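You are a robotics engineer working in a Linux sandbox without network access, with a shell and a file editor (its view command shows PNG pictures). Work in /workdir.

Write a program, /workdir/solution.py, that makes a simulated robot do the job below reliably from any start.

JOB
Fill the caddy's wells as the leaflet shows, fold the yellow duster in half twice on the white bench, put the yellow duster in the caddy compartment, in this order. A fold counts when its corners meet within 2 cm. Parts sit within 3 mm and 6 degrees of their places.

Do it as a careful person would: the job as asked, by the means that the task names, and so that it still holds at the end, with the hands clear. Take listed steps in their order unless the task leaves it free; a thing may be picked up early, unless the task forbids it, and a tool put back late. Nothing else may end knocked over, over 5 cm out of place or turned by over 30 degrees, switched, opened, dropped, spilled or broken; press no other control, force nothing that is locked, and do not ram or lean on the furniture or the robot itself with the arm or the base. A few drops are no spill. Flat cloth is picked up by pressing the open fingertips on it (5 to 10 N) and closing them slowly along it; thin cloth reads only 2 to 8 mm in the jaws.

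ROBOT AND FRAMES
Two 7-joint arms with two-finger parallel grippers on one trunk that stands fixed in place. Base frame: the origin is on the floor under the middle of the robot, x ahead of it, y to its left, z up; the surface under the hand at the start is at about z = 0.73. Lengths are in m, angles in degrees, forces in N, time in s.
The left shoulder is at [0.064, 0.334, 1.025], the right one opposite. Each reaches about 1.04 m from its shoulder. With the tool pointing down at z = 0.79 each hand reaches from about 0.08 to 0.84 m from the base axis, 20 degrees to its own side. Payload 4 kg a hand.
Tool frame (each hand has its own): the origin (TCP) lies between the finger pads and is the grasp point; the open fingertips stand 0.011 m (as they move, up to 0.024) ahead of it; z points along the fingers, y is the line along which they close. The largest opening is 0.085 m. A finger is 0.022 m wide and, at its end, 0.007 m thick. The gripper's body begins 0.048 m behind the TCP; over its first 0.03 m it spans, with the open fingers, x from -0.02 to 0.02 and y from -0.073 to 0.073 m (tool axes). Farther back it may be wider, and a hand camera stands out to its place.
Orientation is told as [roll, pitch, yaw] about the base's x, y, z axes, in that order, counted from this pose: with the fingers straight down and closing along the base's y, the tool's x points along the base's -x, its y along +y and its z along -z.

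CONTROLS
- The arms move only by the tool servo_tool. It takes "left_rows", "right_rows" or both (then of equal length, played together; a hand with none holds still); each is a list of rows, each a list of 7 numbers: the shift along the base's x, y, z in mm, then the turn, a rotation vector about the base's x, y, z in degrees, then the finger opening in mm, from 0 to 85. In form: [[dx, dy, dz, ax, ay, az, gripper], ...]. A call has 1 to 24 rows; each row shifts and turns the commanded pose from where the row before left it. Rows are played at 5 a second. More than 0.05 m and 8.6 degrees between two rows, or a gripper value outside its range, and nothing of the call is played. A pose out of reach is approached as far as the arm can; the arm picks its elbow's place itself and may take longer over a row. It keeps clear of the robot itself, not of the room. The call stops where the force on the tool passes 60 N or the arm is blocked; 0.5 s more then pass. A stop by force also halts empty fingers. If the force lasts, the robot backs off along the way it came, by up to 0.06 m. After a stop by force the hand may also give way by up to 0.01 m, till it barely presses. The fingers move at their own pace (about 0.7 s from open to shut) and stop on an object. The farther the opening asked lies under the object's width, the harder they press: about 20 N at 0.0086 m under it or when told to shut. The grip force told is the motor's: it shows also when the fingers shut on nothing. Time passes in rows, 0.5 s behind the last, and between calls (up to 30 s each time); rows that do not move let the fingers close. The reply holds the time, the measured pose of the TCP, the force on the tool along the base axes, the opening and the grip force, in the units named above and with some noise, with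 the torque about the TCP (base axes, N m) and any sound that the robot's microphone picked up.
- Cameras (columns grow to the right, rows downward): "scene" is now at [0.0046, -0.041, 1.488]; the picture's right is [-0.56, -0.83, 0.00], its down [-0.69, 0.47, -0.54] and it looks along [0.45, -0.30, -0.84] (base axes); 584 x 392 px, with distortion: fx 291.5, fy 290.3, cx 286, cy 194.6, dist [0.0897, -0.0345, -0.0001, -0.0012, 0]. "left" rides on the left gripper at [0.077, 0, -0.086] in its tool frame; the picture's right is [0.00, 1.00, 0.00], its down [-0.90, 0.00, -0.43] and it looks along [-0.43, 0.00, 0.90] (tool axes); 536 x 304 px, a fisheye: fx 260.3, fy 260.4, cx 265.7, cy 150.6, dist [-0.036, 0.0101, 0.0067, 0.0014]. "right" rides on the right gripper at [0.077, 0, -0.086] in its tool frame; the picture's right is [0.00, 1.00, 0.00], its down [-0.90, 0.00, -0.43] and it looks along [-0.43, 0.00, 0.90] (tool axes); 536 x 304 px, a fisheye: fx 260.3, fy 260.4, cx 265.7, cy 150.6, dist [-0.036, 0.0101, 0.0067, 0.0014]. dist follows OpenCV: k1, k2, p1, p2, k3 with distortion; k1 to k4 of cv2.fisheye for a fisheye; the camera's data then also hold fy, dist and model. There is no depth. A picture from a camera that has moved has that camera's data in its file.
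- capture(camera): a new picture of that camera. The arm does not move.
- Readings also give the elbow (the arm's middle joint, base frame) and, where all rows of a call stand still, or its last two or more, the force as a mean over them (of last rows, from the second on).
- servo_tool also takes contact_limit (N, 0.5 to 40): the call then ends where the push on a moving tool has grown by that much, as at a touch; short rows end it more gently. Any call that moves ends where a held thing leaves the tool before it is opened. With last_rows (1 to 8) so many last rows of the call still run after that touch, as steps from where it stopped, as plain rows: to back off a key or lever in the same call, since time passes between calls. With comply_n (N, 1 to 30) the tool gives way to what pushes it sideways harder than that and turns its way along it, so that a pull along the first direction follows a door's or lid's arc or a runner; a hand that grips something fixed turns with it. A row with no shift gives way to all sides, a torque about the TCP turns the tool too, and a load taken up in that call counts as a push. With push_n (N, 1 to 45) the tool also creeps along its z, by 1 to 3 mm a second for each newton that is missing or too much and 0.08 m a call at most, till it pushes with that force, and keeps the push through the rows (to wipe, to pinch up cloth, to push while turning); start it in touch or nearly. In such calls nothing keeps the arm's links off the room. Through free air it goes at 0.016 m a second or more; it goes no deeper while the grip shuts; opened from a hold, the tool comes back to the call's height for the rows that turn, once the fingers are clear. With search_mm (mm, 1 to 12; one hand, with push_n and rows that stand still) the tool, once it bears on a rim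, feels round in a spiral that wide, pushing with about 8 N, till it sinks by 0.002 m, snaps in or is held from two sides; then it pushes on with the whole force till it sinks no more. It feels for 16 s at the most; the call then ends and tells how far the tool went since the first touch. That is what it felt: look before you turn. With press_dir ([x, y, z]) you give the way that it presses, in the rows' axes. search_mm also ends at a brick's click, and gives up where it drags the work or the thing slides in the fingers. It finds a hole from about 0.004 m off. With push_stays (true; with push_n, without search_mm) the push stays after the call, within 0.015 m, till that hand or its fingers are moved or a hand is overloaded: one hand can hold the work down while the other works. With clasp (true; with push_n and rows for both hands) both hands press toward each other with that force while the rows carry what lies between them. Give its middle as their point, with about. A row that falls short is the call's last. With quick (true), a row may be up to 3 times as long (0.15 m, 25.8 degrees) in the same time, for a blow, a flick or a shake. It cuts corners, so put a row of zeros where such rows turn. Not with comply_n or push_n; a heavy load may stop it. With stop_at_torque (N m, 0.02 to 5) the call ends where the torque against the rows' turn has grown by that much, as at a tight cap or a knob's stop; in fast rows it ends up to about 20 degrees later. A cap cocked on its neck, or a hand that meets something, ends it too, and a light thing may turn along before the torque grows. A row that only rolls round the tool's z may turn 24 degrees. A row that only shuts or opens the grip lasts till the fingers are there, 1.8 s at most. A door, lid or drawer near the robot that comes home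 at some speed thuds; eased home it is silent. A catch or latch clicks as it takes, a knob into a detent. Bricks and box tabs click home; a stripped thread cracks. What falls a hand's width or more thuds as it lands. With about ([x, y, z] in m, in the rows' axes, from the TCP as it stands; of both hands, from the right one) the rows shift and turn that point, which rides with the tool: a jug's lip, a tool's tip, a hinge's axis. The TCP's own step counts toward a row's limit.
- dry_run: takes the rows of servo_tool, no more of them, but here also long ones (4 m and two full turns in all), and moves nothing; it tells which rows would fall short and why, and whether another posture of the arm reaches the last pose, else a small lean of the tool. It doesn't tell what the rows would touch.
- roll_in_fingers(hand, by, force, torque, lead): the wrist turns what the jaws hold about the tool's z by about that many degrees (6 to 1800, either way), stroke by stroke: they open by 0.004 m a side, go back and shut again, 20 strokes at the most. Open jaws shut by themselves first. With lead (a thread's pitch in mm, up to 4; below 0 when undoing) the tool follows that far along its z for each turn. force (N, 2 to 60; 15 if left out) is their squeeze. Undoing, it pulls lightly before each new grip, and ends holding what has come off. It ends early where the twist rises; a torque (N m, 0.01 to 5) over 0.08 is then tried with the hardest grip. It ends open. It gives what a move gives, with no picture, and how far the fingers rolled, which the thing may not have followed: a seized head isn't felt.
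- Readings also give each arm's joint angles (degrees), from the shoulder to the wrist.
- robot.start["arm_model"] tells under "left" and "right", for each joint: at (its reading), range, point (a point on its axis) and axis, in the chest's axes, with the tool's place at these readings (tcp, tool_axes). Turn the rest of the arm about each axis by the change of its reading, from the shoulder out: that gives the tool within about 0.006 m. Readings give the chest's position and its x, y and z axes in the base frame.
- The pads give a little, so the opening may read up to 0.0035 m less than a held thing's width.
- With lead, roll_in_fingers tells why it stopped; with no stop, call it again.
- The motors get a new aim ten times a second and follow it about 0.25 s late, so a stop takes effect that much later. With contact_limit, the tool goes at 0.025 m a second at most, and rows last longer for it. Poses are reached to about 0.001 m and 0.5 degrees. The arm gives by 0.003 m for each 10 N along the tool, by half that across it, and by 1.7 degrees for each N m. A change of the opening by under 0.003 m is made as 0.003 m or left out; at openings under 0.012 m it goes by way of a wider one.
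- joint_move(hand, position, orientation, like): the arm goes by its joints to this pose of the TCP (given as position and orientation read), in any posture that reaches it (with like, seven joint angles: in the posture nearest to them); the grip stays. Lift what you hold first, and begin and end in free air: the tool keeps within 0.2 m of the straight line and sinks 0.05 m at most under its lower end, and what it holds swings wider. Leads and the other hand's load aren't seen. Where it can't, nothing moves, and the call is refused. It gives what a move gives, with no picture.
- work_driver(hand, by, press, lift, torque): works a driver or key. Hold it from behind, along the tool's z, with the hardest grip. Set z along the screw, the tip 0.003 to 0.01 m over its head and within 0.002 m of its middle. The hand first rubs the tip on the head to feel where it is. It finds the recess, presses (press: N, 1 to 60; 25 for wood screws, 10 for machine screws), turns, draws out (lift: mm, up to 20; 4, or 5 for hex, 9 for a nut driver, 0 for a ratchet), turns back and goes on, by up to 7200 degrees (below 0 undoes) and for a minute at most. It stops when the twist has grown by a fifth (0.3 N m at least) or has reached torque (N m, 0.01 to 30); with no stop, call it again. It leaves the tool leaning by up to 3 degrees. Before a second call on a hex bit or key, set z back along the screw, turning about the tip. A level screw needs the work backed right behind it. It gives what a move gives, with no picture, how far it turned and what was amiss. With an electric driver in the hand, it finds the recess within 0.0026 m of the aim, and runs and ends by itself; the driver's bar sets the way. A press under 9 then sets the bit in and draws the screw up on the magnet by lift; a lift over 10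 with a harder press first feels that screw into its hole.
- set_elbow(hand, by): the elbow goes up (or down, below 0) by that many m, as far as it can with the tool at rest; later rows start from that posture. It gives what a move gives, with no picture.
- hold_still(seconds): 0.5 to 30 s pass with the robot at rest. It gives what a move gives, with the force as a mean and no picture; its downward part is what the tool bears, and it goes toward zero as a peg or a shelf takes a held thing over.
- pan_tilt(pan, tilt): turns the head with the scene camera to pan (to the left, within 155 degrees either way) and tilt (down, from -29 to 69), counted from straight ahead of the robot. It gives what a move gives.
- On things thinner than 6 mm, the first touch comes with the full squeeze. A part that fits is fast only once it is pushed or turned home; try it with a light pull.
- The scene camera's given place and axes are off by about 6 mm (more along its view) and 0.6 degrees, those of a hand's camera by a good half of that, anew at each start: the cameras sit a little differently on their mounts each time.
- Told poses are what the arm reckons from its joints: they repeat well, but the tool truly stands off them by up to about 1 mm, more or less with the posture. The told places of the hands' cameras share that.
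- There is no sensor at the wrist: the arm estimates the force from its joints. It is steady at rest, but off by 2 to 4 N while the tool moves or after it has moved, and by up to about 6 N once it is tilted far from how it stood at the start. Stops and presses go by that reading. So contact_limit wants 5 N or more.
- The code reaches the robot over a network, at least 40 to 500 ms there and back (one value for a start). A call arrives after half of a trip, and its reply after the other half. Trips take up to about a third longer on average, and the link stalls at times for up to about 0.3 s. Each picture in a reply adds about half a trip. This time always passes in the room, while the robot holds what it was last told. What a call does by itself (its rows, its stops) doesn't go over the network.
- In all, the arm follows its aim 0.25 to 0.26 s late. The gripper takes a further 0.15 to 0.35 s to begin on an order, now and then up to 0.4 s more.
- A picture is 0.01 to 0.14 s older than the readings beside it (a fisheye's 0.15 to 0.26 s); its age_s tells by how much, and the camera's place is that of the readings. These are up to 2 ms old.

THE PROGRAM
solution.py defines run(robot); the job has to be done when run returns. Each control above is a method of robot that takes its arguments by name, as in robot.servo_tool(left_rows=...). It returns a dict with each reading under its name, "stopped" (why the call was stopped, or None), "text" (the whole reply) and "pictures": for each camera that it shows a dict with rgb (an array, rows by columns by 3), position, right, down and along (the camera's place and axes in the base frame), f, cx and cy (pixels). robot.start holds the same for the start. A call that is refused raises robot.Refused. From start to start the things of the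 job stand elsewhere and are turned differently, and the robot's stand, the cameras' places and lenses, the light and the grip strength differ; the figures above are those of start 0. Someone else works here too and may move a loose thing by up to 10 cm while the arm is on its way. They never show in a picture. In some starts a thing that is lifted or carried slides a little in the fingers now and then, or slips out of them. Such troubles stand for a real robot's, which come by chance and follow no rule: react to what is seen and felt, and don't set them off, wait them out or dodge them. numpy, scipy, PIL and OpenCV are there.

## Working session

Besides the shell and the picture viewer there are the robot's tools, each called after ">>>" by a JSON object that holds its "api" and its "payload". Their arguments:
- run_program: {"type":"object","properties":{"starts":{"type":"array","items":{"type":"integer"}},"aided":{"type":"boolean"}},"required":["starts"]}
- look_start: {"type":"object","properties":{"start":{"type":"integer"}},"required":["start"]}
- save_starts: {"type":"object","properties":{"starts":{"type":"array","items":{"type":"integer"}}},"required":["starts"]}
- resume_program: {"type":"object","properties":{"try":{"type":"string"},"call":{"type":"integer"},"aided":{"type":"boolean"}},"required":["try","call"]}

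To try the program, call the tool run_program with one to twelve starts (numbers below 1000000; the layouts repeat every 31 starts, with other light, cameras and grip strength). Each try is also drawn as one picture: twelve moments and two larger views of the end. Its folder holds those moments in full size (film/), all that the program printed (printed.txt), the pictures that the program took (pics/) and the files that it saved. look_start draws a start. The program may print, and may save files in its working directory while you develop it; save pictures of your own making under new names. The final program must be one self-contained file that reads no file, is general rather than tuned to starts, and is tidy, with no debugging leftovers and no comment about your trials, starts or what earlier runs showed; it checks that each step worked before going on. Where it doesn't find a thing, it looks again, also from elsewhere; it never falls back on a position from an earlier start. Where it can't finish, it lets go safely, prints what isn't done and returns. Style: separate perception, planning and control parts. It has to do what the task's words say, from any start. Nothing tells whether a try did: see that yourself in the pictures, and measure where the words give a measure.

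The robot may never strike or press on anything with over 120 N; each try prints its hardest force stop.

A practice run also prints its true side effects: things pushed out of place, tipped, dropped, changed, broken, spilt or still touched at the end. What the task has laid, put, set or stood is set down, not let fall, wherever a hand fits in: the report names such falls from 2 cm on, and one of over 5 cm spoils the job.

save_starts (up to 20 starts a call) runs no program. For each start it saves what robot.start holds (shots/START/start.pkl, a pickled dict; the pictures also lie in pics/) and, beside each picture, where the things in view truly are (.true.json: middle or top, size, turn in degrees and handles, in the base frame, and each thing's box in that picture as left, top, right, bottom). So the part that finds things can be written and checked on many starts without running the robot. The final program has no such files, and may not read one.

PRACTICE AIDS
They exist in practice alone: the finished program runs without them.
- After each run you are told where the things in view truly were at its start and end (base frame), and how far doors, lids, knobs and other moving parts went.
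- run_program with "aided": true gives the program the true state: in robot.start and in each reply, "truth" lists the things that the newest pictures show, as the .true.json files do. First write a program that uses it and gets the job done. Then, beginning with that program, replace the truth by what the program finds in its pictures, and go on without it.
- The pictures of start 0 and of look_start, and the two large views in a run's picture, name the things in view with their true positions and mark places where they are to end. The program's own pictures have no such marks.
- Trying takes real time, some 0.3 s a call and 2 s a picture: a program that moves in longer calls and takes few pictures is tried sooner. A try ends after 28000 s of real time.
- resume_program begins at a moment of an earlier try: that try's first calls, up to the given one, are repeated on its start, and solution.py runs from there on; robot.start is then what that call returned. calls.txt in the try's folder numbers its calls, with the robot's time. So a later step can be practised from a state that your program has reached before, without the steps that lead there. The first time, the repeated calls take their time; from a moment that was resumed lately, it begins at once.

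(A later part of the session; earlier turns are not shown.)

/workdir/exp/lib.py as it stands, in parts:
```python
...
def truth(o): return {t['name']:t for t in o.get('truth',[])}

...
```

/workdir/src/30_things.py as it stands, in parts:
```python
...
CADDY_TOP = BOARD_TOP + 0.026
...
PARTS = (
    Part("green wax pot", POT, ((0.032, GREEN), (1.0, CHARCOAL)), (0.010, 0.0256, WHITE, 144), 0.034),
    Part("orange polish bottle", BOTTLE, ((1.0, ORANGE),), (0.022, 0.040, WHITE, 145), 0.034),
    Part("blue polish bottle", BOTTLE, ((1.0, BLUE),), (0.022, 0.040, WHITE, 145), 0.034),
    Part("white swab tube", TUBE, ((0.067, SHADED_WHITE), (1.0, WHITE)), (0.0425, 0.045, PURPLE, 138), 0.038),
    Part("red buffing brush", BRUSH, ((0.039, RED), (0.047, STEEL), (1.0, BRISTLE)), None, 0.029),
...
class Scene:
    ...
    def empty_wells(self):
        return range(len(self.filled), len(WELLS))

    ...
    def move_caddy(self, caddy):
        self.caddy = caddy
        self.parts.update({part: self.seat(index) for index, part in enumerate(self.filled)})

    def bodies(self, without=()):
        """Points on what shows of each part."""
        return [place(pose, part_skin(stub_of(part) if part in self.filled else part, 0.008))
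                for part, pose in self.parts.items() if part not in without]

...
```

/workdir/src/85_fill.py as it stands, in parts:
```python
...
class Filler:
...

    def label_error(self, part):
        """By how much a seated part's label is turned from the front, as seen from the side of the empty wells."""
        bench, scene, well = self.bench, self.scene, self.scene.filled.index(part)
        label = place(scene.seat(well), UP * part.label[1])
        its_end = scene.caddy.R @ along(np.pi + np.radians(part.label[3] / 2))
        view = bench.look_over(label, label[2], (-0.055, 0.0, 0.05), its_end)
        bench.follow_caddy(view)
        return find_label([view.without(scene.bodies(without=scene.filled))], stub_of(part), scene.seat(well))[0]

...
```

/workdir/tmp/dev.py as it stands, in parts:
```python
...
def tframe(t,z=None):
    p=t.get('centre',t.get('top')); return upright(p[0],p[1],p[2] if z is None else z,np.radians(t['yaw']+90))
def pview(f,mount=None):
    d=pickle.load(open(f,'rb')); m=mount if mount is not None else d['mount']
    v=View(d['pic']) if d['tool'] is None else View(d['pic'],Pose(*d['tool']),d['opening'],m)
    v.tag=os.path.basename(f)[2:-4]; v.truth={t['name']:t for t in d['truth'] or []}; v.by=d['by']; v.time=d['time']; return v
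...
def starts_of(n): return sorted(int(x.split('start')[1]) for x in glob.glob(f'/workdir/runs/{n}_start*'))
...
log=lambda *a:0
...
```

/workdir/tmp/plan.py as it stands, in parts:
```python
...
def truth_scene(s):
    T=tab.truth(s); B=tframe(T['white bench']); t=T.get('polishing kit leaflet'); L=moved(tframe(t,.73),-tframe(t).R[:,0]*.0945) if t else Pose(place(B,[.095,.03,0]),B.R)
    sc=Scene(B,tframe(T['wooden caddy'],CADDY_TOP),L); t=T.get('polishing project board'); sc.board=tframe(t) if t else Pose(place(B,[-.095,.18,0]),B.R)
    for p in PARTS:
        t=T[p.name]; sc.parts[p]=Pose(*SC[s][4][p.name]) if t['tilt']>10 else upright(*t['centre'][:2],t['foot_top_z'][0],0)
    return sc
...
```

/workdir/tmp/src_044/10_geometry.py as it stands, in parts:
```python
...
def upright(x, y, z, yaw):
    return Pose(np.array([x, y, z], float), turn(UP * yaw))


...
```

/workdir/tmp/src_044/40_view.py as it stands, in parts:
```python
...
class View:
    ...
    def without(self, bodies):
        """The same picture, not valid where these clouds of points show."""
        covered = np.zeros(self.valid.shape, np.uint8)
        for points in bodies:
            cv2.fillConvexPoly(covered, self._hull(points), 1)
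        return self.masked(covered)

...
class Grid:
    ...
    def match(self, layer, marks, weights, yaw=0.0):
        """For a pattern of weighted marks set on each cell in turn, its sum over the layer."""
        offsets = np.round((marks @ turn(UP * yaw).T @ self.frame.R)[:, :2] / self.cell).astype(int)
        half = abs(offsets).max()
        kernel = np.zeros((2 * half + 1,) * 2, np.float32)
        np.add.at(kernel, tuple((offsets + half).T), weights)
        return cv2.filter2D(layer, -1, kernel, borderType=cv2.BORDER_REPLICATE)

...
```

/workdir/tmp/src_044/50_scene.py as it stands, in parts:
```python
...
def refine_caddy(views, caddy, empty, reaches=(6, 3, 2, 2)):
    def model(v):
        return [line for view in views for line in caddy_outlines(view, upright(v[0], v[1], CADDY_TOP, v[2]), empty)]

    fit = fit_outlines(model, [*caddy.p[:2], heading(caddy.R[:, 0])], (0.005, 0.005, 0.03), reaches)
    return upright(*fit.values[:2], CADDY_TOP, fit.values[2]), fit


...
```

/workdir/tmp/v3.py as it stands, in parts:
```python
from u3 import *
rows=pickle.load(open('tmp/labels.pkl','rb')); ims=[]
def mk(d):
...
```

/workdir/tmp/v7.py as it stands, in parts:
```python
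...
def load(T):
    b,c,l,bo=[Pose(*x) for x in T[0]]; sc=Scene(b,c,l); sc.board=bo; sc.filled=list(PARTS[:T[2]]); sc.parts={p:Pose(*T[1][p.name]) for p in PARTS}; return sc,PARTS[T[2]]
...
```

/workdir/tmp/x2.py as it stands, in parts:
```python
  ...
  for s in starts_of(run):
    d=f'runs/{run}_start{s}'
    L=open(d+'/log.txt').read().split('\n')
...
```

```bash
cd /workdir && cat src/55_parts.py; cat src/30_things.py
```

```text
# --------------------------------------------------------------------------------------
# Perception: the parts
# --------------------------------------------------------------------------------------

SURE, LIKELY = 0.42, 0.3
NO_CURVE = (np.zeros((0, 3)), np.zeros((0, 3)))


def unhidden(part, eye, points):
    """Which points of a part's surface the part itself doesn't hide from an eye in its frame."""
    rays = points[:, None] + unit(eye - points)[:, None] * np.arange(0.002, 0.06, 0.002)[:, None]
    return np.all(length(rays[..., :2]) >= radius_of(part, rays[..., 2]) - 0.0002, axis=1)


def part_edges(part, eye):
    """The flanks and the rims of a part that make edges, seen from an eye in its frame."""
    profile = np.array([(0.0, part.profile[0][1]), *part.profile, (0.0, height_of(part))])
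    spokes = along(np.linspace(0, 2 * np.pi, 48, endpoint=False))
    flanks, rims, facing = [NO_CURVE], [], []
    for (r0, z0), (r1, z1) in zip(profile, profile[1:]):
        facing.append((z1 - z0) * (spokes @ eye - r0) > (r1 - r0) * (eye[2] - z0))
        if z1 - z0 > 0.003 and 0 < facing[-1].sum() < len(spokes):
            grazing = (r0 + (r1 - r0) / (z1 - z0) * (eye[2] - z0)) / length(eye[:2])
            for spoke in along(heading(eye) + np.arccos(grazing) * np.array([-1, 1])):
                flanks.append(segment(r0 * spoke + UP * z0, r1 * spoke + UP * z1, int((z1 - z0) / 0.002)))
    for (r, z), below, above in zip(part.profile, facing, facing[1:]):
        shows = (below | above) if z == height_of(part) else (below != above)
        rims.append((UP * z + r * spokes[shows], np.cross(UP, spokes[shows])))
    return [(points[unhidden(part, eye, points)], tangents[unhidden(part, eye, points)])
            for points, tangents in (joined(flanks), joined(rims))]


def views_of(views, point, most=6):
    """The nearest of the views that show a point."""
    showing = [view for view in views if view.sample(view.valid, point[None])[1][0]]
    return sorted(showing, key=lambda view: length(view.camera.p - point))[:most]


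def nudged(pose, pivot, axes, values):
    """A pose shifted along three axes and turned about them through a point of its own."""
    R = turn(axes @ values[3:6]) @ pose.R
    return Pose(place(pose, pivot) + axes @ values[:3] - R @ pivot, R)


def refine_part(views, part, pose, spread, reaches):
    """The part's pose near a guess, and the share of its edges that show there."""
    curves = [(view, curve) for view in views for curve in part_edges(part, local_to(pose, view.camera.p))]

    def model(v):
        frame = nudged(pose, UP * height_of(part) / 2, np.eye(3), v)
        return [placed_outline(view, frame, curve) for view, curve in curves]

    fit = fit_outlines(model, np.zeros(6), spread, reaches)
    flanks, rims = 1 - np.sum((fit.shown - fit.hits)[::2]) / max(fit.shown[::2].sum(), 12), share_found(fit, slice(1, None, 2))
    return nudged(pose, UP * height_of(part) / 2, np.eye(3), fit.values), min(share_found(fit), rims + 0.15, flanks + 0.3)


def surface_colours(view, part, pose, points, normals):
    """The colours at points of a part, and how squarely the view shows each."""
    eye = local_to(pose, view.camera.p)
    colours, shown = view.sample(view.colour, place(pose, points))
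    return colours, np.maximum(np.sum(unit(eye - points) * normals, axis=1) - 0.15, 0) * shown * unhidden(part, eye, points)


def plain_heights(part):
    """Heights from the part's foot to its top, but for those of its label."""
    heights = np.linspace(part.profile[0][1] + 0.004, height_of(part) - 0.002, 14)
    low, high = part.label[:2] if part.label else (1.0, 1.0)
    return heights[(heights < low - 0.003) | (heights > high + 0.003)]


def colour_agreement(views, part, pose):
    """From 0 to 1: how well the colours where the part would show are the part's."""
    points, tangents = joined(circle(UP * z, radius_of(part, z), 16) for z in plain_heights(part))
    lid = circle(UP * height_of(part), 0.6 * part.profile[-1][0], 16)[0]
    points, normals = np.vstack([points, lid]), np.vstack([np.cross(tangents, UP), np.tile(UP, (16, 1))])
    bands = np.searchsorted([top for top, _ in part.bands], points[:, 2])
    total = weight = 0.0
    for view in views:
        colours, facing = surface_colours(view, part, pose, points, normals)
        match = np.choose(bands, [likeness(colours, colour, 0.5) for _, colour in part.bands])
        total, weight = total + match @ facing, weight + facing.sum()
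    return total / max(weight, 1.0)


def find_label(views, part, pose):
    """The turn about its axis that gives the part's pose its label, and from 0 to 1 how much of that shows."""
    low, high, colour, arc = part.label
    angles = np.radians(np.arange(0, 360, 2))
    heights = np.linspace(max(low, part.profile[0][1] + 0.002), high, 5) + np.linspace(-0.001, 0.001, 5)
    normals = np.tile(along(angles), (len(heights), 1))
    points = normals * radius_of(part, high) + UP * np.repeat(heights, len(angles))[:, None]
    body, step = tint(colour_of(part, high)), tint(colour) - tint(colour_of(part, high))
    step[0] *= colour == WHITE
    votes = np.zeros(len(angles))
    for view in views:
        colours, facing = surface_colours(view, part, pose, points, normals)
        shares = np.clip((tint(colours) - body) @ step / (step @ step), 0, 1).reshape(len(heights), -1)
        facing = facing.reshape(len(heights), -1)
        votes += np.clip(np.max(shares * (facing > 0), axis=0) * 4 - 1.6, -1, 1) * facing.mean(axis=0)
    apart = abs(wrap(angles[:, None] - angles))
    covered = apart < np.radians(arc / 2)
    scores = (covered + 0.02 * np.cos(apart)) @ votes
    shown = covered[np.argmax(scores)] @ np.maximum(votes, 0)
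    return wrap(angles[np.argmax(scores)] - np.pi), min(shown / 12, 1.0)


def is_lying(pose):
    return abs(pose.R[2, 2]) < 0.7


def flipped(part, pose):
    """The pose with the part's two ends changed over."""
    return Pose(place(pose, UP * height_of(part)), pose.R * [1.0, -1.0, -1.0])


def lying_pose(part, middle, yaw, support):
    R = turn(UP * yaw) @ turn([0.0, np.pi / 2, 0.0])
    return Pose(level(middle, support + radius_of(part)) - R[:, 2] * height_of(part) / 2, R)


def peaks(score, count, apart):
    """The cells of the highest peaks of a map."""
    rows, columns = np.nonzero(score == ndimage.maximum_filter(score, apart))
    order = np.argsort(-score[rows, columns])[:count]
    return list(zip(rows[order], columns[order]))


def weakest_side(grid, layer, sides, yaw=0.0):
    """For an outline set on each cell in turn, the step down across it, mostly by its weakest side."""
    steps = [grid.match(layer, *contrast_marks(side, 0.004), yaw) for side in sides]
    return np.min(steps, axis=0) + 0.3 * np.mean(steps, axis=0)


def sides_lying(part):
    """The outline from above of a part that lies along x: its foot, one flank, its top and the other flank."""
    heights = np.linspace(0.002, height_of(part) - 0.001, 12)
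    flank = np.column_stack([heights - height_of(part) / 2, radius_of(part, heights), 0 * heights])
    other, forward = flank * [1, -1, 1], np.tile([1.0, 0.0, 0.0], (12, 1))
    return [segment(flank[0], other[0], 8), (other, forward), segment(other[-1], flank[-1], 8), (flank, -forward)]


def part_guesses(views, part, grid, ground, free):
    """Likely poses of a part, standing or lying, on the free cells of a grid."""
    radius, height = radius_of(part), height_of(part)
    if is_white(part):
        images = {WHITE: [np.clip(view.colour.min(axis=2), 0.6, 1.2) for view in views]}
        quarters = list(zip(*(np.split(column, 4) for column in circle(np.zeros(3), radius, 32))))
        standing = np.max([weakest_side(grid, grid.paint(views, images[WHITE], floor + height, 0.8), quarters)
                           - (abs(ground - floor) > 0.01) for floor in np.unique(ground)], axis=0)
    else:
        images = {colour: [likeness(view.colour, colour, 0.5) for view in views] for _, colour in part.bands}
        standing = sum(grid.match(grid.paint(views, images[colour_of(part, z)], ground + z),
                                  circle(np.zeros(3), 0.7 * radius_of(part, z), 12)[0], np.ones(12))
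                       for z in np.linspace(0.1, 1.0, 5) * height)
    guesses = [upright(*grid.points[row, column, :2], floor, 0.0) for row, column in peaks(np.where(free, standing, -9), 3, 9)
               for floor in np.unique(ground[max(row - 2, 0):row + 3, max(column - 2, 0):column + 3])]
    layer = sum(grid.paint(views, pictures, ground + radius + 0.004, np.median(pictures[0]))
                for colour, pictures in images.items() if colour != STEEL)
    yaws = np.radians(np.arange(0, 360, 15))
    lying = np.array([weakest_side(grid, layer, sides_lying(part), yaw) for yaw in yaws])
    for cell in peaks(np.where(free, lying.max(axis=0), -9), 2, 15):
        guess = lying_pose(part, grid.points[cell], yaws[np.argmax(lying[(slice(None), *cell)])], ground[cell])
        guesses += [guess, flipped(part, guess)]
    return guesses


def clear_views(views, point, bodies):
    """The views that show a point, without the bodies that stand before it."""
    def before(view):
        return [body for body in bodies if length(body - view.camera.p).min() < length(point - view.camera.p)]

    return [view.without(before(view)) for view in views_of(views, point)]


def check_part(views, scene, part, guess):
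    """The guess refined on the views that show it, and from 0 to 1 how sure that is the part.

    A single view can't tell height or lean, so these then stay as guessed. The views disagree a little,
    so each of them is judged by its own fit.
    """
    views = clear_views(views, place(guess, UP * height_of(part) * 0.7), scene.bodies(without=[part]))
    if not views:
        return guess, 0.0
    sunk = float(scene.ground(guess.p) - guess.p[2])
    shape = stub_of(part, min(sunk, WELL_DEPTH)) if sunk > 0.003 and guess.R[2, 2] > 0.8 else part
    rise, lean = (0.004, 0.03 if is_lying(guess) else 0.08) if len(views) > 1 else (0.0004, 0.004)
    lean = (lean, lean, 0.15 if is_lying(guess) else 1e-4)
    pose, _ = refine_part(views, shape, guess, (0.004, 0.004, rise, *lean), (7, 4))
    pose, share = refine_part(views, shape, pose, (0.002, 0.002, rise, *lean), (3, 2, 2))
    colour = np.sqrt(colour_agreement(views, shape, pose))
    if share * colour > 0.15:
        shares = [refine_part([view], shape, pose, (0.001, 0.001, 0.001, 0.02, 0.02, 1e-4), (4, 3, 2))[1] for view in views]
        share = max(share, np.mean(np.sort(shares)[len(shares) // 4:]))
    return pose, share * colour


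def is_seated(views, scene, part, well):
    """Whether the part stands upright in this well, right down on its floor."""
    seat = scene.seat(well)
    views = clear_views(views, place(seat, UP * height_of(part)), scene.bodies(without=[part]))
    if not views:
        return False
    pose, share = refine_part(views, stub_of(part), seat, (0.0004, 0.0004, 0.004, 0.02, 0.02, 1e-4), (7, 4, 3, 2))
    log('SEATED',part.name,round(share,2),round((pose.p[2]-seat.p[2])*1000,1),round(colour_agreement(views, stub_of(part), pose),2))
    return share > 0.4 and abs(pose.p[2] - seat.p[2]) < 0.003 and colour_agreement(views, stub_of(part), pose) > 0.2


def right_way_up(views, part, pose):
    """The white tube looks the same from both ends but for its stripe."""
    if not is_white(part):
        return pose
    views = views_of(views, middle_of(part, pose))
    other = flipped(part, pose)
    return other if find_label(views, part, other)[1] > find_label(views, part, pose)[1] + 0.1 else pose


def settled(scene, part, pose):
    """A part seen nearly upright and nearly on the ground stands on it. The more slender, the better its lean shows."""
    ground = float(scene.ground(pose.p, radius_of(part, 0.0) * 0.5))
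    if pose.R[2, 2] > np.cos(0.3 * radius_of(part) / height_of(part)) and abs(pose.p[2] - ground) < 0.004:
        return upright(*middle_of(part, pose)[:2], ground, 0.0)
    return pose


def overlaps(scene, part, pose):
    """Whether the part would reach well into another one."""
    points = place(pose, part_skin(part, 0.008))
    return any(np.any(length(inside[:, :2]) < radius_of(other, inside[:, 2]) - 0.005)
               for other, its_pose in scene.parts.items() if other is not part for inside in [local_to(its_pose, points)])


def leaning_guesses(views, part, near):
    """The poses with the middle near a point, leaning any way, at which the part is best covered with its own colours."""
    cell, half, play = 0.003, 22, 8
    spots = near + cell * lattice(*[np.arange(-half, half + 1)] * 3)
    volumes = {}
    for _, colour in part.bands:
        values, shown = np.array([view.sample(likeness(view.colour, colour, 0.5) ** 0.5, spots) for view in views]).swapaxes(0, 1)
        volume = np.sum(values * shown, axis=0) / np.maximum(shown.sum(axis=0), 2)
        volumes[colour] = np.lib.stride_tricks.sliding_window_view(volume, (2 * play + 1,) * 3)
    found = []
    for lean in np.radians(np.arange(0, 181, 12)):
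        for R in turn(lean * circle(np.zeros(3), 1.0, int(30 * np.sin(lean)) + 1)[0]):
            total = 0.0
            for z in plain_heights(part):
                ring = circle(UP * (z - height_of(part) / 2), 0.85 * radius_of(part, z), 6)[0] @ R.T
                total += volumes[colour_of(part, z)][tuple(np.round(ring / cell).astype(int).T + half - play)].sum(axis=0)
            middle = near + cell * (np.array(np.unravel_index(np.argmax(total), total.shape)) - play)
            found.append((total.max(), Pose(middle - R[:, 2] * height_of(part) / 2, R)))
    return [pose for _, pose in sorted(found, key=lambda option: -option[0])[:6]]


def best_pose(views, scene, part, guesses):
    """The likeliest pose of a part and how sure that is. Where no guess fits well, the part may lean near the best one."""
    def checked(poses):
        return [check_part(views, scene, part, pose) for pose in poses if len(views_of(views, middle_of(part, pose))) > 1]

    found = checked(guesses)
    pose, score = max(found, key=lambda option: option[1], default=(None, 0.0))
    if 0.12 < score < SURE + 0.08:
        middle = middle_of(part, pose)
        found += checked(leaning_guesses(clear_views(views, middle, scene.bodies()), part, middle))
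    return max((option for option in found if not overlaps(scene, part, option[0])), key=lambda option: option[1], default=(None, 0.0))


def find_parts(views, scene, least):
    """Enters in the scene those of the missing parts that the views show at least this surely."""
    grid = Grid(scene.bench, (-BENCH_DEPTH / 2, BENCH_DEPTH / 2), (-BENCH_WIDTH / 2, BENCH_WIDTH / 2 + 0.01), 0.003)
    x, y, _ = np.moveaxis(local_to(scene.leaflet, grid.points), -1, 0)
    free, ground = (x < 0) | (y > LEAFLET_WIDTH / 2), scene.ground(grid.points)
    for part in sorted(scene.missing(), key=is_white):
        for body in scene.bodies():
            free[grid.cells(body)] = False
        guesses = part_guesses(views, part, grid, ground, ndimage.binary_erosion(free, iterations=2))
        pose, score = best_pose(views, scene, part, guesses + [moved(scene.next_seat(), UP * height) for height in (0.0, 0.008)])
        if score > least:
            scene.parts[part] = settled(scene, part, right_way_up(views, part, pose))


def refine_held(view, part, hold, spread):
    """A held part's pose in the tool frame near a guess, and from 0 to 1 how well it fits."""
    for reaches, share in (((8, 5, 3), 1.0), ((3, 2, 2), 0.5)):
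        curves = part_edges(part, local_to(compose(view.tool, hold), view.camera.p))
        guess = hold

        def model(v):
            frame = compose(view.tool, nudged(guess, UP * height_of(part) / 2, np.eye(3), v))
            return [placed_outline(view, frame, curve) for curve in curves]

        fit = fit_outlines(model, np.zeros(6), np.array(spread) * share, reaches)
        hold = nudged(guess, UP * height_of(part) / 2, np.eye(3), fit.values)
    return hold, share_found(fit) * colour_agreement([view], part, compose(view.tool, hold)) ** 0.25


def find_held(view, part, hold):
    """A held part's pose in the tool frame, and how well it fits.

    One picture hardly tells depth and lean, so these stay as they were unless the part has clearly slid.
    """
    firm, share = refine_held(view, part, hold, (0.003, 0.001, 0.0004, 0.005, 0.005, 0.002))
    starts = [nudged(hold, UP * height_of(part) / 2, np.eye(3), np.array([0, 0, slide, 0, lean, 0]))
              for slide in (-0.007, 0.0, 0.007, 0.014, 0.021) for lean in (0.0, 0.2, -0.2)]
    slid, slid_share = max((refine_held(view, part, start, (0.004, 0.001, 0.004, 0.008, 0.08, 0.002)) for start in starts),
                           key=lambda found: found[1])
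    apart = abs(slid.p[2] - firm.p[2]) > 0.002 or slid.R[:, 2] @ firm.R[:, 2] < np.cos(np.radians(2.5))
    return (slid, slid_share) if apart and slid_share > share + 0.08 else (firm, share)
# --------------------------------------------------------------------------------------
# The things of the job. Each has a frame with x toward its back, y to its left and z up.
# Colours are told as shares of the bench's white.
# --------------------------------------------------------------------------------------

BENCH_TOP = 0.73
BENCH_DEPTH, BENCH_WIDTH = 0.60, 0.73
BOARD_TOP = BENCH_TOP + 0.009
BOARD = ((-0.165, 0.165), (-0.13, 0.13))

CADDY_TOP = BOARD_TOP + 0.026
CADDY_FLOOR = CADDY_TOP - 0.020
CADDY_SIDE = 0.24
CADDY_TOP_FACE = ((-0.12, 0.12), (-0.12, 0.12))
COMPARTMENT = ((-0.1121, 0.0606), (-0.1123, 0.1123))
Well = namedtuple("Well", "centre radius")
WELLS = [Well(np.array([0.0921, y, 0.0]), radius) for y, radius in
         ((0.090, 0.0208), (0.038, 0.0158), (-0.010, 0.0158), (-0.054, 0.0138), (-0.096, 0.0118))]
WELL_DEPTH = 0.018
WOOD = (0.80, 0.62, 0.44)

LEAFLET_WIDTH, LEAFLET_HEIGHT, LEAFLET_LEAN = 0.42, 0.30, np.radians(28)
PLAN_SIDE, PLAN_CENTRE = 0.093, (-0.152, 0.067)
PLAN_BROWN = (0.60, 0.44, 0.29)

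DUSTER_SIDE = 0.25
YELLOW = (0.88, 0.72, 0.23)

WHITE, CHARCOAL, STEEL, PURPLE = (0.9, 0.9, 0.9), (0.24, 0.24, 0.25), (0.62, 0.62, 0.6), (0.5, 0.33, 0.52)
ORANGE, BLUE, GREEN = (0.86, 0.45, 0.15), (0.22, 0.35, 0.62), (0.15, 0.29, 0.2)
RED, BRISTLE, SHADED_WHITE = (0.5, 0.15, 0.15), (0.4, 0.32, 0.26), (0.7, 0.68, 0.65)

# A part is round. Its frame stands on the middle of its foot, with the label toward -x.
# profile: (radius, height) from the foot up; bands: (up to this height, colour); label: (from, to, colour, degrees round);
# waist: the height at which it is best taken when it lies.
Part = namedtuple("Part", "name profile bands label waist")
BOTTLE = ((0.0137, 0.0), (0.015, 0.001), (0.015, 0.0526), (0.0137, 0.0558), (0.0086, 0.0621), (0.0084, 0.0753))
POT = ((0.0185, 0.0), (0.02, 0.001), (0.02, 0.0314), (0.0207, 0.0317), (0.0207, 0.0416), (0.0191, 0.0436))
TUBE = ((0.013, 0.0), (0.0133, 0.068))
BRUSH = ((0.0105, 0.0), (0.011, 0.040), (0.0102, 0.047), (0.0136, 0.0643), (0.011, 0.0692))
PARTS = (
    Part("green wax pot", POT, ((0.032, GREEN), (1.0, CHARCOAL)), (0.010, 0.0256, WHITE, 144), 0.034),
    Part("orange polish bottle", BOTTLE, ((1.0, ORANGE),), (0.022, 0.040, WHITE, 145), 0.034),
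    Part("blue polish bottle", BOTTLE, ((1.0, BLUE),), (0.022, 0.040, WHITE, 145), 0.034),
    Part("white swab tube", TUBE, ((0.067, SHADED_WHITE), (1.0, WHITE)), (0.0425, 0.045, PURPLE, 138), 0.038),
    Part("red buffing brush", BRUSH, ((0.039, RED), (0.047, STEEL), (1.0, BRISTLE)), None, 0.029),
)


def height_of(part):
    return part.profile[-1][1]


def radius_of(part, height=None):
    """The part's radius at a height, or else its largest."""
    radii, heights = np.transpose(part.profile)
    return radii.max() if height is None else np.interp(height, heights, radii, left=0.0, right=0.0)


def stub_of(part, depth=WELL_DEPTH):
    """What shows of a part that stands this deep in a well."""
    return part._replace(profile=((radius_of(part, depth), depth), *(ring for ring in part.profile if ring[1] > depth)))


def middle_of(part, pose):
    return place(pose, UP * height_of(part) / 2)


def is_white(part):
    return part.bands[-1][1] == WHITE


def colour_of(part, height):
    return next(colour for top, colour in part.bands if height <= top)


@functools.lru_cache(maxsize=None)
def part_skin(part, spacing=0.0025):
    heights = np.linspace(part.profile[0][1], height_of(part), int(height_of(part) / spacing) + 1)
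    rings = [(z, radius_of(part, z)) for z in heights]
    rings += [(z, r) for z in heights[[0, -1]] for r in np.arange(0, radius_of(part, z), spacing)]
    return np.concatenate([circle(UP * z, r, int(2 * np.pi * r / spacing) + 1)[0] for z, r in rings])


class Scene:
    """Where the things were last seen. `filled` lists the parts that stand in the wells, in the wells' order."""

    def __init__(self, bench, caddy, leaflet):
        self.bench, self.caddy, self.leaflet = bench, caddy, leaflet
        self.board = None
        self.parts, self.filled = {}, []

    def missing(self):
        return [part for part in PARTS if part not in self.parts]

    def empty_wells(self):
        return range(len(self.filled), len(WELLS))

    def seat(self, index):
        """The pose of a part that stands in this well."""
        return Pose(level(place(self.caddy, WELLS[index].centre), CADDY_TOP - WELL_DEPTH), self.caddy.R)

    def next_seat(self):
        return self.seat(len(self.filled))

    def move_caddy(self, caddy):
        self.caddy = caddy
        self.parts.update({part: self.seat(index) for index, part in enumerate(self.filled)})

    def bodies(self, without=()):
        """Points on what shows of each part."""
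        return [place(pose, part_skin(stub_of(part) if part in self.filled else part, 0.008))
                for part, pose in self.parts.items() if part not in without]

    def ground(self, points, margin=0.0):
        """The height of the bench, the board or the caddy at these points, or within a margin of them."""
        height = np.where(True if self.board is None else within(self.board, BOARD, points, margin), BOARD_TOP, BENCH_TOP)
        height = np.where(within(self.caddy, CADDY_TOP_FACE, points, margin), CADDY_TOP, height)
        return np.where(within(self.caddy, COMPARTMENT, points, -margin), CADDY_FLOOR, height)
```

```bash
cd /workdir && cat src/82_bench.py; cat tmp/dev.py; ls runs | cut -c1-3 | sort -u | tail -12 | tr '\n' ' '; for r in 044 045 046 048 049; do echo $r $(cat runs/${r}_*/log.txt 2>/dev/null| grep -c LABEL) $(ls runs/${r}_*/v_*.pkl 2>/dev/null | wc -l); done; df -h /workdir | tail -1
```

```text
# --------------------------------------------------------------------------------------
# Control: getting about the bench and looking at it
# --------------------------------------------------------------------------------------

LOOK_HEIGHT, FREE_HEIGHT = 0.92, 0.96
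SURVEY = ((0.02, 0.02), (0.02, 0.17), (0.12, 0.31), (0.0, 0.32), (-0.13, 0.32))
WIDER_SURVEY = ((-0.2, 0.15), (-0.15, 0.0), (-0.17, -0.2), (0.0, -0.2), (-0.05, 0.15), (0.2, 0.32), (-0.2, 0.32))


class Bench:
    """The robot at the bench: what it knows of the scene, and the moves that keep clear of it."""

    def __init__(self, robot):
        self.rig = Rig(robot)
        self.scene = None
        self.calibrated, self.parked = set(), set()
        self.hand = None

    def find_scene(self):
        """Finds the bench, the caddy and the leaflet, turning the head if the first pictures don't show them."""
        views = [self.rig.view_of(camera, picture) for camera, picture in self.rig.robot.start["pictures"].items()]
        for pan, tilt in ((0, 55), (40, 55), (-40, 55), (20, 68), (-20, 68), (None, None)):
            bench = find_bench(views)
            things = bench and (find_caddy(views, bench), find_leaflet(views, bench))
            if things and None not in things:
                self.scene = Scene(bench, *things)
                return
            if pan is not None:
                self.rig.turn_head(pan, tilt)
                views.append(self.rig.look("scene"))
        raise Setback("the bench, the caddy and the leaflet were not all found")

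    def way(self, hand, start, goal, joint, load=None):
        """Rows from start to goal. `load` is a held part, which may slide down, with its pose in the tool frame."""
        skin = hand_skin(round(self.rig.opening[hand] if load is None else span_of(*load), 3))
        if load is not None:
            body = place(load[1], part_skin(load[0], 0.008))
            skin = np.vstack([skin, body, body + [0.0, 0.0, SLIDE_ROOM]])
        return route(Terrain(self.scene, TRAVEL_MARGIN, TRAVEL_MARGIN, load and load[0]), hand, start, goal, skin, joint)

    def travel(self, hand, goal, opening=None, load=None):
        rig = self.rig
        if opening is not None and abs(opening - rig.opening[hand]) > 0.001:
            rig.grip([hand], opening)
        self.turn_to(hand, goal.p)
        rows = self.way(hand, rig.aim[hand], goal, rig.last_joint(hand), load)
        if rows and rig.is_awry(hand) and not rig.would_reach({hand: rows}):
            self.unwind(hand)
            rows = self.way(hand, rig.aim[hand], goal, rig.last_joint(hand), load)
        stopped = "no free way" if rows is None else rig.follow({hand: rows})
        if stopped:
            raise Setback(f"the {hand} hand did not get there: {stopped}")

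    def unwind(self, hand):
        """Takes the hand up and away from the wall, where its arm is free to find a better posture."""
        rig, bench = self.rig, self.scene.bench
        high = leaned_into_reach(hand, level(rig.aim[hand].p, max(rig.aim[hand].p[2], FREE_HEIGHT)), rig.aim[hand].R)
        back = max(local_to(bench, high.p)[0] + 0.18, 0.0) * bench.R[:, 0]
        log('UNWIND', MM(high.p), np.round(rig.reply[hand + '_joint angles']))
        rig.follow({hand: in_rows([rig.aim[hand], high, leaned_into_reach(hand, high.p - back, high.R)])})
        rig.settle(hand)
        rig.rearrange(hand)

    def park(self, hand):
        """Draws the hand in and swings it out to its own side."""
        if hand not in self.parked:
            rig, bench = self.rig, self.scene.bench
            self.travel(hand, stand_by(hand, bench, heading(rig.aim[hand].p - SHOULDER[hand])))
            aside = stand_by(hand, bench, SIDE[hand] * PARKED)
            if not rig.swing_to(hand, aside):
                self.travel(hand, aside)
            self.parked.add(hand)

    def park_both(self, last):
        self.park(OTHER[last])
        self.park(last)

    def turn_to(self, hand, point):
        """Swings a parked hand round toward a point, so that its arm reaches out in a good posture."""
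        if hand in self.parked:
            self.parked.remove(hand)
            self.rig.swing_to(hand, stand_by(hand, self.scene.bench, heading(point - SHOULDER[hand])))

    def use(self, hand):
        """Makes room for a hand, and the first time finds how its camera sits."""
        self.park(OTHER[hand])
        self.hand = hand
        if hand not in self.calibrated:
            self.calibrate(hand)

    def calibrate(self, hand):
        rig, scene = self.rig, self.scene
        point = level(place(scene.caddy, [0.06, 0.0, 0.0]), 0.87)
        rolls = np.radians([135, 45, -45, -135]) * (1 if wrist_roll(hand, rig.aim[hand]) > 0 else -1)
        views = []
        for roll in rolls:
            side = along(heading(point - SHOULDER[hand]) + roll)
            self.travel(hand, leaned_into_reach(hand, point, tool_frame(side)), WIDE_OPEN)
            views.append(rig.look(hand).without(scene.bodies()))
        caddy, fit = calibrate(views, scene.caddy, scene.empty_wells())
        if share_found(fit) < 0.8:
            again = calibrate(views, find_caddy(views, scene.bench) or caddy, scene.empty_wells())
            caddy, fit = max((caddy, fit), again, key=lambda found: share_found(found[1]))
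        log('CALIBRATED', hand, round(share_found(fit), 2))
        if share_found(fit) < 0.6:
            raise Setback("the caddy was not found from close by")
        scene.move_caddy(caddy)
        rig.mount[hand] = fit.values[4:]
        self.calibrated.add(hand)
        return [view.mounted(rig.mount[hand]) for view in views]

    def follow_caddy(self, view):
        """Brings the caddy's pose up to date from a hand's view, with the head's help if it has been moved.

        Tells how far it stood from where it was last seen.
        """
        scene, before = self.scene, self.scene.caddy
        caddy, fit = refine_caddy([view.without(scene.bodies())], before, scene.empty_wells())
        if share_found(fit) < 0.5:
            scene.move_caddy(find_caddy([view, self.rig.look("scene")], scene.bench, before) or before)
            caddy, fit = refine_caddy([view.without(scene.bodies())], scene.caddy, scene.empty_wells(), (12, 8, 5, 3, 2, 2))
        scene.move_caddy(caddy if share_found(fit) >= 0.5 else before)
        if share_found(fit) < 0.5:
            raise Setback("the caddy was not found")
        return length(place(caddy, rectangle(*CADDY_TOP_FACE)) - place(before, rectangle(*CADDY_TOP_FACE))).max()

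    def look_over(self, point, height=LOOK_HEIGHT, local=(0.0, 0.0, 0.0), side=None):
        """A view with a point of the tool over a point, and if that can be with the camera to this side, or else left or right."""
        hand, now = self.hand, self.rig.aim[self.hand]
        terrain = Terrain(self.scene, TRAVEL_MARGIN, TRAVEL_MARGIN)

        def cost(pose):
            roll = wrist_roll(hand, pose)
            askew = abs(pose.R[:, 0] @ self.scene.bench.R[:, 0]) if side is None else 4 * length(pose.R[:, 0] - side)
            return (abs(roll - wrist_roll(hand, now)) * 0.3 + 10 * (abs(roll) > ROLL_LIMIT) + 4 * length(swing_and_twist(pose.R)[0])
                    + 30 * max(terrain.lift(pose, hand_skin(WIDE_OPEN)), 0) + askew)

        pose = min((leaned_into_reach(hand, level(point, height), tool_frame(along(angle)), local) for angle in HEADINGS[::2]), key=cost)
        lift = max(terrain.lift(pose, hand_skin(WIDE_OPEN)), 0)
        if lift < 0.15:
            self.travel(hand, leaned_into_reach(hand, pose.p + UP * lift, pose.R), WIDE_OPEN)
        return self.rig.look(hand)

    def nearer_hand(self, point):
        return min(HANDS, key=lambda hand: abs(length(level(point - SHOULDER[hand])) - 0.4))

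    def survey(self):
        """Looks the bench over, and tells the order of the parts that the leaflet shows."""
        scene = self.scene
        self.hand = self.nearer_hand(place(scene.bench, [0.0, 0.12, 0.0]))
        self.park_both(self.hand)
        views = self.calibrate(self.hand)
        order = None
        for back, side in ((0.04, 0.0), (0.07, 0.06), (0.07, -0.06), (0.12, 0.0)):
            views.append(self.look_over(place(scene.leaflet, [-back, PLAN_CENTRE[0] + side, 0.0]), 0.91))
            scene.leaflet = find_leaflet(views, scene.bench) or scene.leaflet
            order = read_plan(views, scene.leaflet)
            if order:
                break
        else:
            raise Setback("the leaflet could not be read")
        views += [self.look_over(place(scene.bench, [*stop, 0.0])) for stop in SURVEY]
        scene.bench = refine_bench(views, scene.bench)
        scene.board = find_board(views, scene.bench, scene.caddy)
        self.search(views)
        return order

    def search(self, views, first=()):
        """Looks for the parts whose places aren't known, from these points first and then all over the bench."""
        scene = self.scene
        stops = [*first, *(place(scene.bench, [*stop, 0.0]) for stop in (SURVEY if len(first) else ()) + WIDER_SURVEY)]
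        while True:
            if len(views) > 1:
                find_parts(views, scene, min(SURE, LIKELY + 0.02 * len(stops)))
            if not scene.missing():
                return
            if not stops:
                raise Setback("not found: " + ", ".join(part.name for part in scene.missing()))
            views.append(self.look_over(stops.pop(0)))

    def look_again(self, part, everything=False):
        """Forgets where a part was, or all loose parts, and looks for them, first round that part's place."""
        scene = self.scene
        last, (ahead, left) = scene.parts.pop(part).p, scene.bench.R.T[:2]
        if everything:
            scene.parts = {other: scene.parts[other] for other in scene.filled}
        self.search([], [last + 0.05 * left, last - 0.05 * left, last - 0.06 * ahead])
import sys,glob,json,pickle,os
sys.path.insert(0,'/workdir/tmp')
from mont import mont
import tab
for _f in sorted(glob.glob('/workdir/src/*.py')): exec(compile(open(_f).read(),_f,'exec'))
np.set_printoptions(precision=4,suppress=True,linewidth=200)
CAM_IN_TOOL=Pose(np.array([0.077,0,-0.086]),np.array([[0,1,0],[-0.9028,0,-0.43],[-0.43,0,0.9028]]).T)
def loadv(png,opening=0.085,mount=(0,)*6):
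    p=json.load(open(png[:-4]+'.json')); p['rgb']=cv2.imread(png)[...,::-1].copy()
    v=View(p)
    if 'scene' in png: return v
    return View(p,compose(v.told,inverse(CAM_IN_TOOL)),opening,mount)
def show(v,S=2,mask=False):
    im=np.clip(v.colour[...,::-1]*220,0,255).astype(np.uint8)
    if mask: im[...,2]=np.where(v.valid>0,im[...,2],160)
    return cv2.resize(im,None,fx=S,fy=S,interpolation=cv2.INTER_CUBIC)
def dots(im,px,S=2,c=(0,255,0),r=1):
    for p in np.reshape(px,(-1,2)):
        if np.all(abs(p)<5000): cv2.circle(im,tuple(np.round(((p+0.5)*S-0.5)*16).astype(int)),int(r*16),c,-1,cv2.LINE_AA,4)
    return im
def start_views(s):
    d=pickle.load(open(f'/workdir/shots/{s}/start.pkl','rb')); V={'scene':View(d['pictures']['scene'])}
    for h in HANDS:
        V[h]=View(d['pictures'][h],Pose(np.array(d[h+'_position']),Rotation.from_euler('xyz',d[h+'_orientation'],degrees=True).as_matrix()@np.diag([-1.,1,-1])),0.085)
    return V
def tframe(t,z=None):
    p=t.get('centre',t.get('top')); return upright(p[0],p[1],p[2] if z is None else z,np.radians(t['yaw']+90))
def pview(f,mount=None):
    d=pickle.load(open(f,'rb')); m=mount if mount is not None else d['mount']
    v=View(d['pic']) if d['tool'] is None else View(d['pic'],Pose(*d['tool']),d['opening'],m)
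    v.tag=os.path.basename(f)[2:-4]; v.truth={t['name']:t for t in d['truth'] or []}; v.by=d['by']; v.time=d['time']; return v
def run_views(d,mount=None): return [pview(f,mount) for f in sorted(glob.glob(f'/workdir/runs/{d}/v_*.pkl'))]
def starts_of(n): return sorted(int(x.split('start')[1]) for x in glob.glob(f'/workdir/runs/{n}_start*'))
def crop(v,p,r=45,S=4,pts=None,tag=None):
    c=v.project(np.array(p)[None])[0]; im=show(v,S)
    for k,q in enumerate(pts or []):
        if len(q): dots(im,v.project(q),S,[(0,255,0),(0,0,255),(255,0,0),(0,255,255)][k%4],0.8)
    x,y=((c+0.5)*S).astype(int); B=r*S+2000; im=cv2.copyMakeBorder(im,B,B,B,B,0); im=im[y+B-r*S:y+B+r*S,x+B-r*S:x+B+r*S].copy(); cv2.putText(im,tag or v.tag,(5,15),0,0.5,(0,0,255),1); return im
def sheet(ims,n=5,f='/workdir/tmp/a.png'):
    cv2.imwrite(f,np.vstack([np.hstack(ims[i:i+n]+[0*ims[0]]*(n-len(ims[i:i+n]))) for i in range(0,len(ims),n)]))
log=lambda *a:0
Rig.force=lambda s,h:np.zeros(3)
import traceback as _tb
038 039 040 041 042 043 044 045 046 047 048 049 044 0 751
045 117 887
046 0 407
048 70 478
049 110 791
/dev/vda        252G  9.1G   73G  12% /
```

```bash
cd /workdir && cat > tmp/l0.py <<'E'
from plan import *
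import re
out=[]
for run in ('045','048','049'):
  for s in starts_of(run):
    d=f'runs/{run}_start{s}'
    idx=[]
    for f in sorted(glob.glob(d+'/v_*.pkl')):
        D=pickle.load(open(f,'rb'))
        if 'label_error' in D['by'] and D['tool'] is not None: idx.append((D['time'],f))
    for l in open(d+'/log.txt'):
        m=re.match(r'\s*([\d.]+) LABEL (\D+) (-?\d+) \((-?\d+),',l)
        if not m: continue
        t,name,meas,tru=float(m[1]),m[2],int(m[3]),int(m[4])
        f=min(idx,key=lambda x:abs(x[0]-t))[1]
        v=pview(f); sc=truth_scene(s%31); k=[p.name for p in PARTS].index(name)
        for p in PARTS[k+1:]:
            tt=v.truth.get(p.name)
            if tt and tt['tilt']<10: sc.parts[p]=upright(*tt['centre'][:2],tt['foot_top_z'][0],0)
        sc.filled=list(PARTS[:k+1]); sc.move_caddy(tframe(v.truth['wooden caddy'],CADDY_TOP))
        c,fit=refine_caddy([v.without(sc.bodies())],sc.caddy,sc.empty_wells()); sc.move_caddy(c)
        out.append(dict(f=f,s=s,k=k,meas=meas,tru=tru,caddy=tuple(c),others=sc.bodies(without=sc.filled),T=v.truth[name],C=v.truth['wooden caddy']))
pickle.dump(out,open('tmp/labels.pkl','wb')); print(len(out)); print(out[0]['T'],out[0]['C'])
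for k in range(4):
    e=np.array([o['meas']-o['tru'] for o in out if o['k']==k and abs(o['tru'])<12]); print(k,len(e),e.mean().round(1),e.std().round(1),abs(e).max())
E
time python3 tmp/l0.py
```

```text
297
{'name': 'green wax pot', 'centre': [0.257, -0.374, 0.769], 'size': [0.041, 0.041, 0.044], 'yaw': 10.0, 'tilt': 0, 'foot_top_z': [0.747, 0.79]} {'name': 'wooden caddy', 'centre': [0.352, -0.287, 0.752], 'size': [0.24, 0.24, 0.026], 'yaw': 88.0, 'tilt': 0, 'foot_top_z': [0.739, 0.765]}
0 39 -0.7 1.7 4
1 39 0.1 2.2 5
2 34 -0.1 1.9 4
3 35 -0.8 2.5 6
real	0m18.083s
user	0m17.027s
sys	0m0.810s
```

```bash
cd /workdir && cat src/40_view.py
```

```text
# --------------------------------------------------------------------------------------
# Perception: pictures and edges
# --------------------------------------------------------------------------------------

GAMMA = 2.2


class View:
    """A white-balanced picture with its camera. Pixels that show the hand are not valid."""

    def __init__(self, picture, tool=None, opening=0.0, mount=(0.0,) * 6):
        u, _, v = np.linalg.svd(np.array([picture["right"], picture["down"], picture["along"]], float).T)
        self.told = Pose(np.array(picture["position"], float), u @ v)
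        self.focal = np.array([picture["f"], picture.get("fy", picture["f"])])
        self.centre = np.array([picture["cx"], picture["cy"]])
        self.distortion = np.array(picture.get("dist", (0.0,) * 5), float)
        self.fisheye = picture.get("model") == "fisheye"
        self.tool, self.opening = tool, opening
        self.camera = self.mounted(mount).camera
        rgb = np.asarray(picture["rgb"], np.float32)
        self.valid = self._valid_pixels(rgb)
        colour = rgb / self._white(rgb)
        self.colour = np.where(rgb > 250, colour.max(axis=2, keepdims=True), colour)
        slopes = length(cv2.Sobel(self.colour, -1, 1, 0) / 8)
        self.grain = np.median(slopes[(self.valid > 0) & (rgb.max(axis=2) < 250) & (self.colour.max(axis=2) > 0.45)])

    def _valid_pixels(self, rgb):
        valid = (cv2.blur(rgb.max(axis=2), (3, 3)) > 6).astype(np.uint8)
        if self.tool is not None:
            for link in hand_links(self.opening)[:-2]:
                faces = [polygon(face, 12)[0] for face in link] + [link.reshape(-1, 3)]
                cv2.fillConvexPoly(valid, self._hull(place(self.tool, np.concatenate(faces))), 0)
        return cv2.erode(valid, np.ones((7, 7), np.uint8), borderValue=0).astype(np.float32)

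    def _hull(self, points):
        return cv2.convexHull(np.round(np.clip(self.project(points), -2000, 2000)).astype(np.int32))

    def _white(self, rgb):
        """The colour of the brightest surfaces, with its tint taken from where they aren't overexposed."""
        def brightest(pixels):
            darkest = pixels.min(axis=1)
            low, high = np.percentile(darkest, [96, 99.5])
            return np.median(pixels[(darkest >= low) & (darkest <= high)], axis=0)

        pixels = cv2.blur(rgb, (5, 5))[self.valid > 0][::5]
        white = brightest(pixels[pixels.max(axis=1) < 240])
        return white * np.max(brightest(pixels) / white)

    def mounted(self, mount):
        """The same picture, with the camera shifted and turned on its mount by these six values."""
        view = copy.copy(self)
        view.camera = compose(self.told, Pose(np.array(mount[:3]), turn(mount[3:])))
        return view

    def without(self, bodies):
        """The same picture, not valid where these clouds of points show."""
        covered = np.zeros(self.valid.shape, np.uint8)
        for points in bodies:
            cv2.fillConvexPoly(covered, self._hull(points), 1)
        return self.masked(covered)

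    def masked(self, covered):
        """The same picture, not valid at and next to these pixels."""
        view = copy.copy(self)
        view.valid = self.valid * (cv2.dilate(covered, np.ones((5, 5), np.uint8)) == 0)
        return view

    def project(self, points):
        x, y, z = np.moveaxis(local_to(self.camera, points), -1, 0)
        if self.fisheye:
            radius = np.hypot(x, y) + 1e-12
            angle = np.arctan2(radius, z)
            gain = angle * np.polyval([*self.distortion[3::-1], 1.0], angle ** 2) / radius
            return np.stack([x * gain, y * gain], axis=-1) * self.focal + self.centre
        depth = np.maximum(z, 0.4 * np.hypot(x, y) + 1e-6)
        x, y = x / depth, y / depth
        k1, k2, p1, p2, k3 = self.distortion
        square = x * x + y * y
        gain = np.polyval([k3, k2, k1, 1.0], np.minimum(square, 1.8))
        bent = [x * gain + 2 * p1 * x * y + p2 * (square + 2 * x * x),
                y * gain + 2 * p2 * x * y + p1 * (square + 2 * y * y)]
        return np.stack(bent, axis=-1) * self.focal + self.centre

    def at(self, image, pixels):
        """An image of this view, read between its pixels."""
        rows = pixels.astype(np.float32).reshape(len(pixels), -1, 2)
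        values = cv2.remap(image, rows, None, cv2.INTER_LINEAR)
        return values.reshape(pixels.shape[:-1] + image.shape[2:])

    def sample(self, image, points):
        """An image of this view at points of the room, and whether the view shows them."""
        pixels = self.project(points)
        return self.at(image, pixels), self.at(self.valid, pixels) > 0.99


Outline = namedtuple("Outline", "view points tangents change")
Fit = namedtuple("Fit", "values hits shown")


def placed_outline(view, frame, curve, change=None):
    """A curve of a thing, with the inside on its left as seen; `change` is the colour step outward."""
    return Outline(view, place(frame, curve[0]), curve[1] @ frame.R.T, change)


def find_edges(outline, reach):
    """For each point of an outline: the edge nearby, the way across it and how clear it is."""
    view = outline.view
    pixels = view.project(outline.points)
    forward = unit(view.project(outline.points + 1e-4 * outline.tangents) - pixels)
    outward = np.column_stack([-forward[:, 1], forward[:, 0]])
    offsets = np.arange(-reach - 1.5, reach + 1.51, 0.5)
    spots = (pixels[:, None, None] + offsets[:, None, None] * outward[:, None, None]
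             + np.array([-1.0, 0.0, 1.0])[:, None] * forward[:, None, None])
    light = (view.at(view.colour, spots) ** GAMMA).mean(axis=2)
    profile = light / (GAMMA * (light.mean(axis=1, keepdims=True) + 0.01) ** (1 - 1 / GAMMA))
    slope = ndimage.gaussian_filter1d(profile, 1.2, axis=1, order=1, mode="nearest") * 2
    slope = length(slope) if outline.change is None else slope @ unit(outline.change)
    slope = slope[:, 2:-2] * (view.at(view.valid, spots[:, 2:-2, 1]) > 0.99)
    offsets = offsets[2:-2]
    before, here, after = slope[:, :-2], slope[:, 1:-1], slope[:, 2:]
    peaks = (here > before) & (here >= after) & (before != 0) & (after != 0)
    best = np.argmax(peaks * here * np.exp(-0.5 * (offsets[1:-1] / reach) ** 2), axis=1)
    before, here, after, peak = (a[np.arange(len(best)), best] for a in (before, here, after, peaks))
    offset = offsets[1:-1][best] + 0.25 * (after - before) / np.maximum(2 * here - before - after, 1e-6) * peak
    clarity = np.clip((here * peak - 0.004 - 1.6 * view.grain) / 0.04, 0, 1)
    return pixels + offset[:, None] * outward, outward, clarity, view.at(view.valid, pixels) > 0.99


def fit_outlines(model, guess, spread, reaches=(6, 3, 2, 2)):
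    """The values, about `spread` from the guess, for which the model's outlines lie on edges.

    With them, for each outline, how many of its points found an edge and how many were in view.
    """
    guess, spread = np.array(guess, float), np.array(spread, float)
    values = guess.copy()
    for reach in reaches:
        outlines = model(values)
        edges, outward, clarity, shown = joined(find_edges(line, reach) for line in outlines if len(line.points))

        def misses(trial):
            pixels = np.concatenate([line.view.project(line.points) for line in model(trial)])
            return np.sum((pixels - edges) * outward, axis=1)

        miss = misses(values)
        slopes = np.column_stack([(misses(values + step) - miss) * 100 for step in np.diag(spread / 100)])
        step = np.zeros(len(values))
        for _ in range(6):
            weighted = slopes.T * clarity / (1 + ((miss + slopes @ step) / (0.25 * reach)) ** 2) ** 2
            step = -np.linalg.solve(weighted @ slopes + np.eye(len(step)), weighted @ miss + (values - guess) / spread)
        values += step * spread
        miss += slopes @ step
    owner = np.repeat(np.arange(len(outlines)), [len(line.points) for line in outlines])
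    hits = (abs(miss) < 0.8) & (clarity > 0.1)
    return Fit(values, np.bincount(owner, hits, len(outlines)), np.bincount(owner, shown, len(outlines)))


def share_found(fit, which=slice(None)):
    """The share of these outlines of a fit that lies on edges."""
    return fit.hits[which].sum() / max(fit.shown[which].sum(), 12)


def tint(colour):
    """Brightness and two axes of hue, on a scale of ratios."""
    return np.log(np.asarray(colour, np.float32) + 0.06) @ np.float32(
        [[1 / 3, 0.707, 0.408], [1 / 3, -0.707, 0.408], [1 / 3, 0.0, -0.816]])


def likeness(colours, reference, shade=0.35):
    """From 0 to 1: how well colours match a reference, allowing for shading and for the camera."""
    wanted = tint(reference)
    strength, hue = length(wanted[1:]), unit(wanted[1:] + 1e-6)
    off = tint(colours) - wanted
    return np.exp(-0.5 * ((off[..., 0] / shade) ** 2
                          + (off[..., 1:] @ hue / (0.05 + 0.22 * strength)) ** 2
                          + (off[..., 1:] @ [-hue[1], hue[0]] / (0.05 + 0.06 * strength)) ** 2)).astype(np.float32)


class Grid:
    """A level grid of square cells over part of a frame."""

    def __init__(self, frame, x_range, y_range, cell):
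        self.frame, self.cell = Pose(level(frame.p), frame.R), cell
        self.corner = np.array([x_range[0], y_range[0]])
        self.local = lattice(np.arange(*x_range, cell), np.arange(*y_range, cell), 0.0)
        self.points = place(self.frame, self.local)
        self.shape = self.points.shape[:2]

    def cells(self, points):
        index = np.round((local_to(self.frame, points)[..., :2] - self.corner) / self.cell).astype(int)
        return tuple(np.moveaxis(np.clip(index, 0, np.array(self.shape) - 1), -1, 0))

    def paint(self, views, images, height, unseen=0.0):
        """The mean of the views' images at this height, or map of heights."""
        total, count = np.zeros(self.shape, np.float32), np.zeros(self.shape, np.float32)
        for view, image in zip(views, images):
            values, shown = view.sample(image, self.points + np.multiply.outer(height, UP))
            total += values * shown
            count += shown
        return np.where(count > 0, total / np.maximum(count, 1), unseen).astype(np.float32)

    def match(self, layer, marks, weights, yaw=0.0):
        """For a pattern of weighted marks set on each cell in turn, its sum over the layer."""
        offsets = np.round((marks @ turn(UP * yaw).T @ self.frame.R)[:, :2] / self.cell).astype(int)
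        half = abs(offsets).max()
        kernel = np.zeros((2 * half + 1,) * 2, np.float32)
        np.add.at(kernel, tuple((offsets + half).T), weights)
        return cv2.filter2D(layer, -1, kernel, borderType=cv2.BORDER_REPLICATE)

    def best(self, scores):
        """Of score maps keyed by yaw, the highest score with its place and yaw."""
        yaw = max(scores, key=lambda key: scores[key].max())
        cell = np.unravel_index(np.argmax(scores[yaw]), self.shape)
        return float(scores[yaw][cell]), self.points[cell], yaw


def contrast_marks(curve, gap):
    """Marks that score the step down from just inside a level curve to just outside it."""
    points, tangents = curve
    outward = np.cross(tangents, UP) * gap
    return np.concatenate([points - outward, points + outward]), np.repeat([1.0, -1.0], len(points)) / len(points)
```

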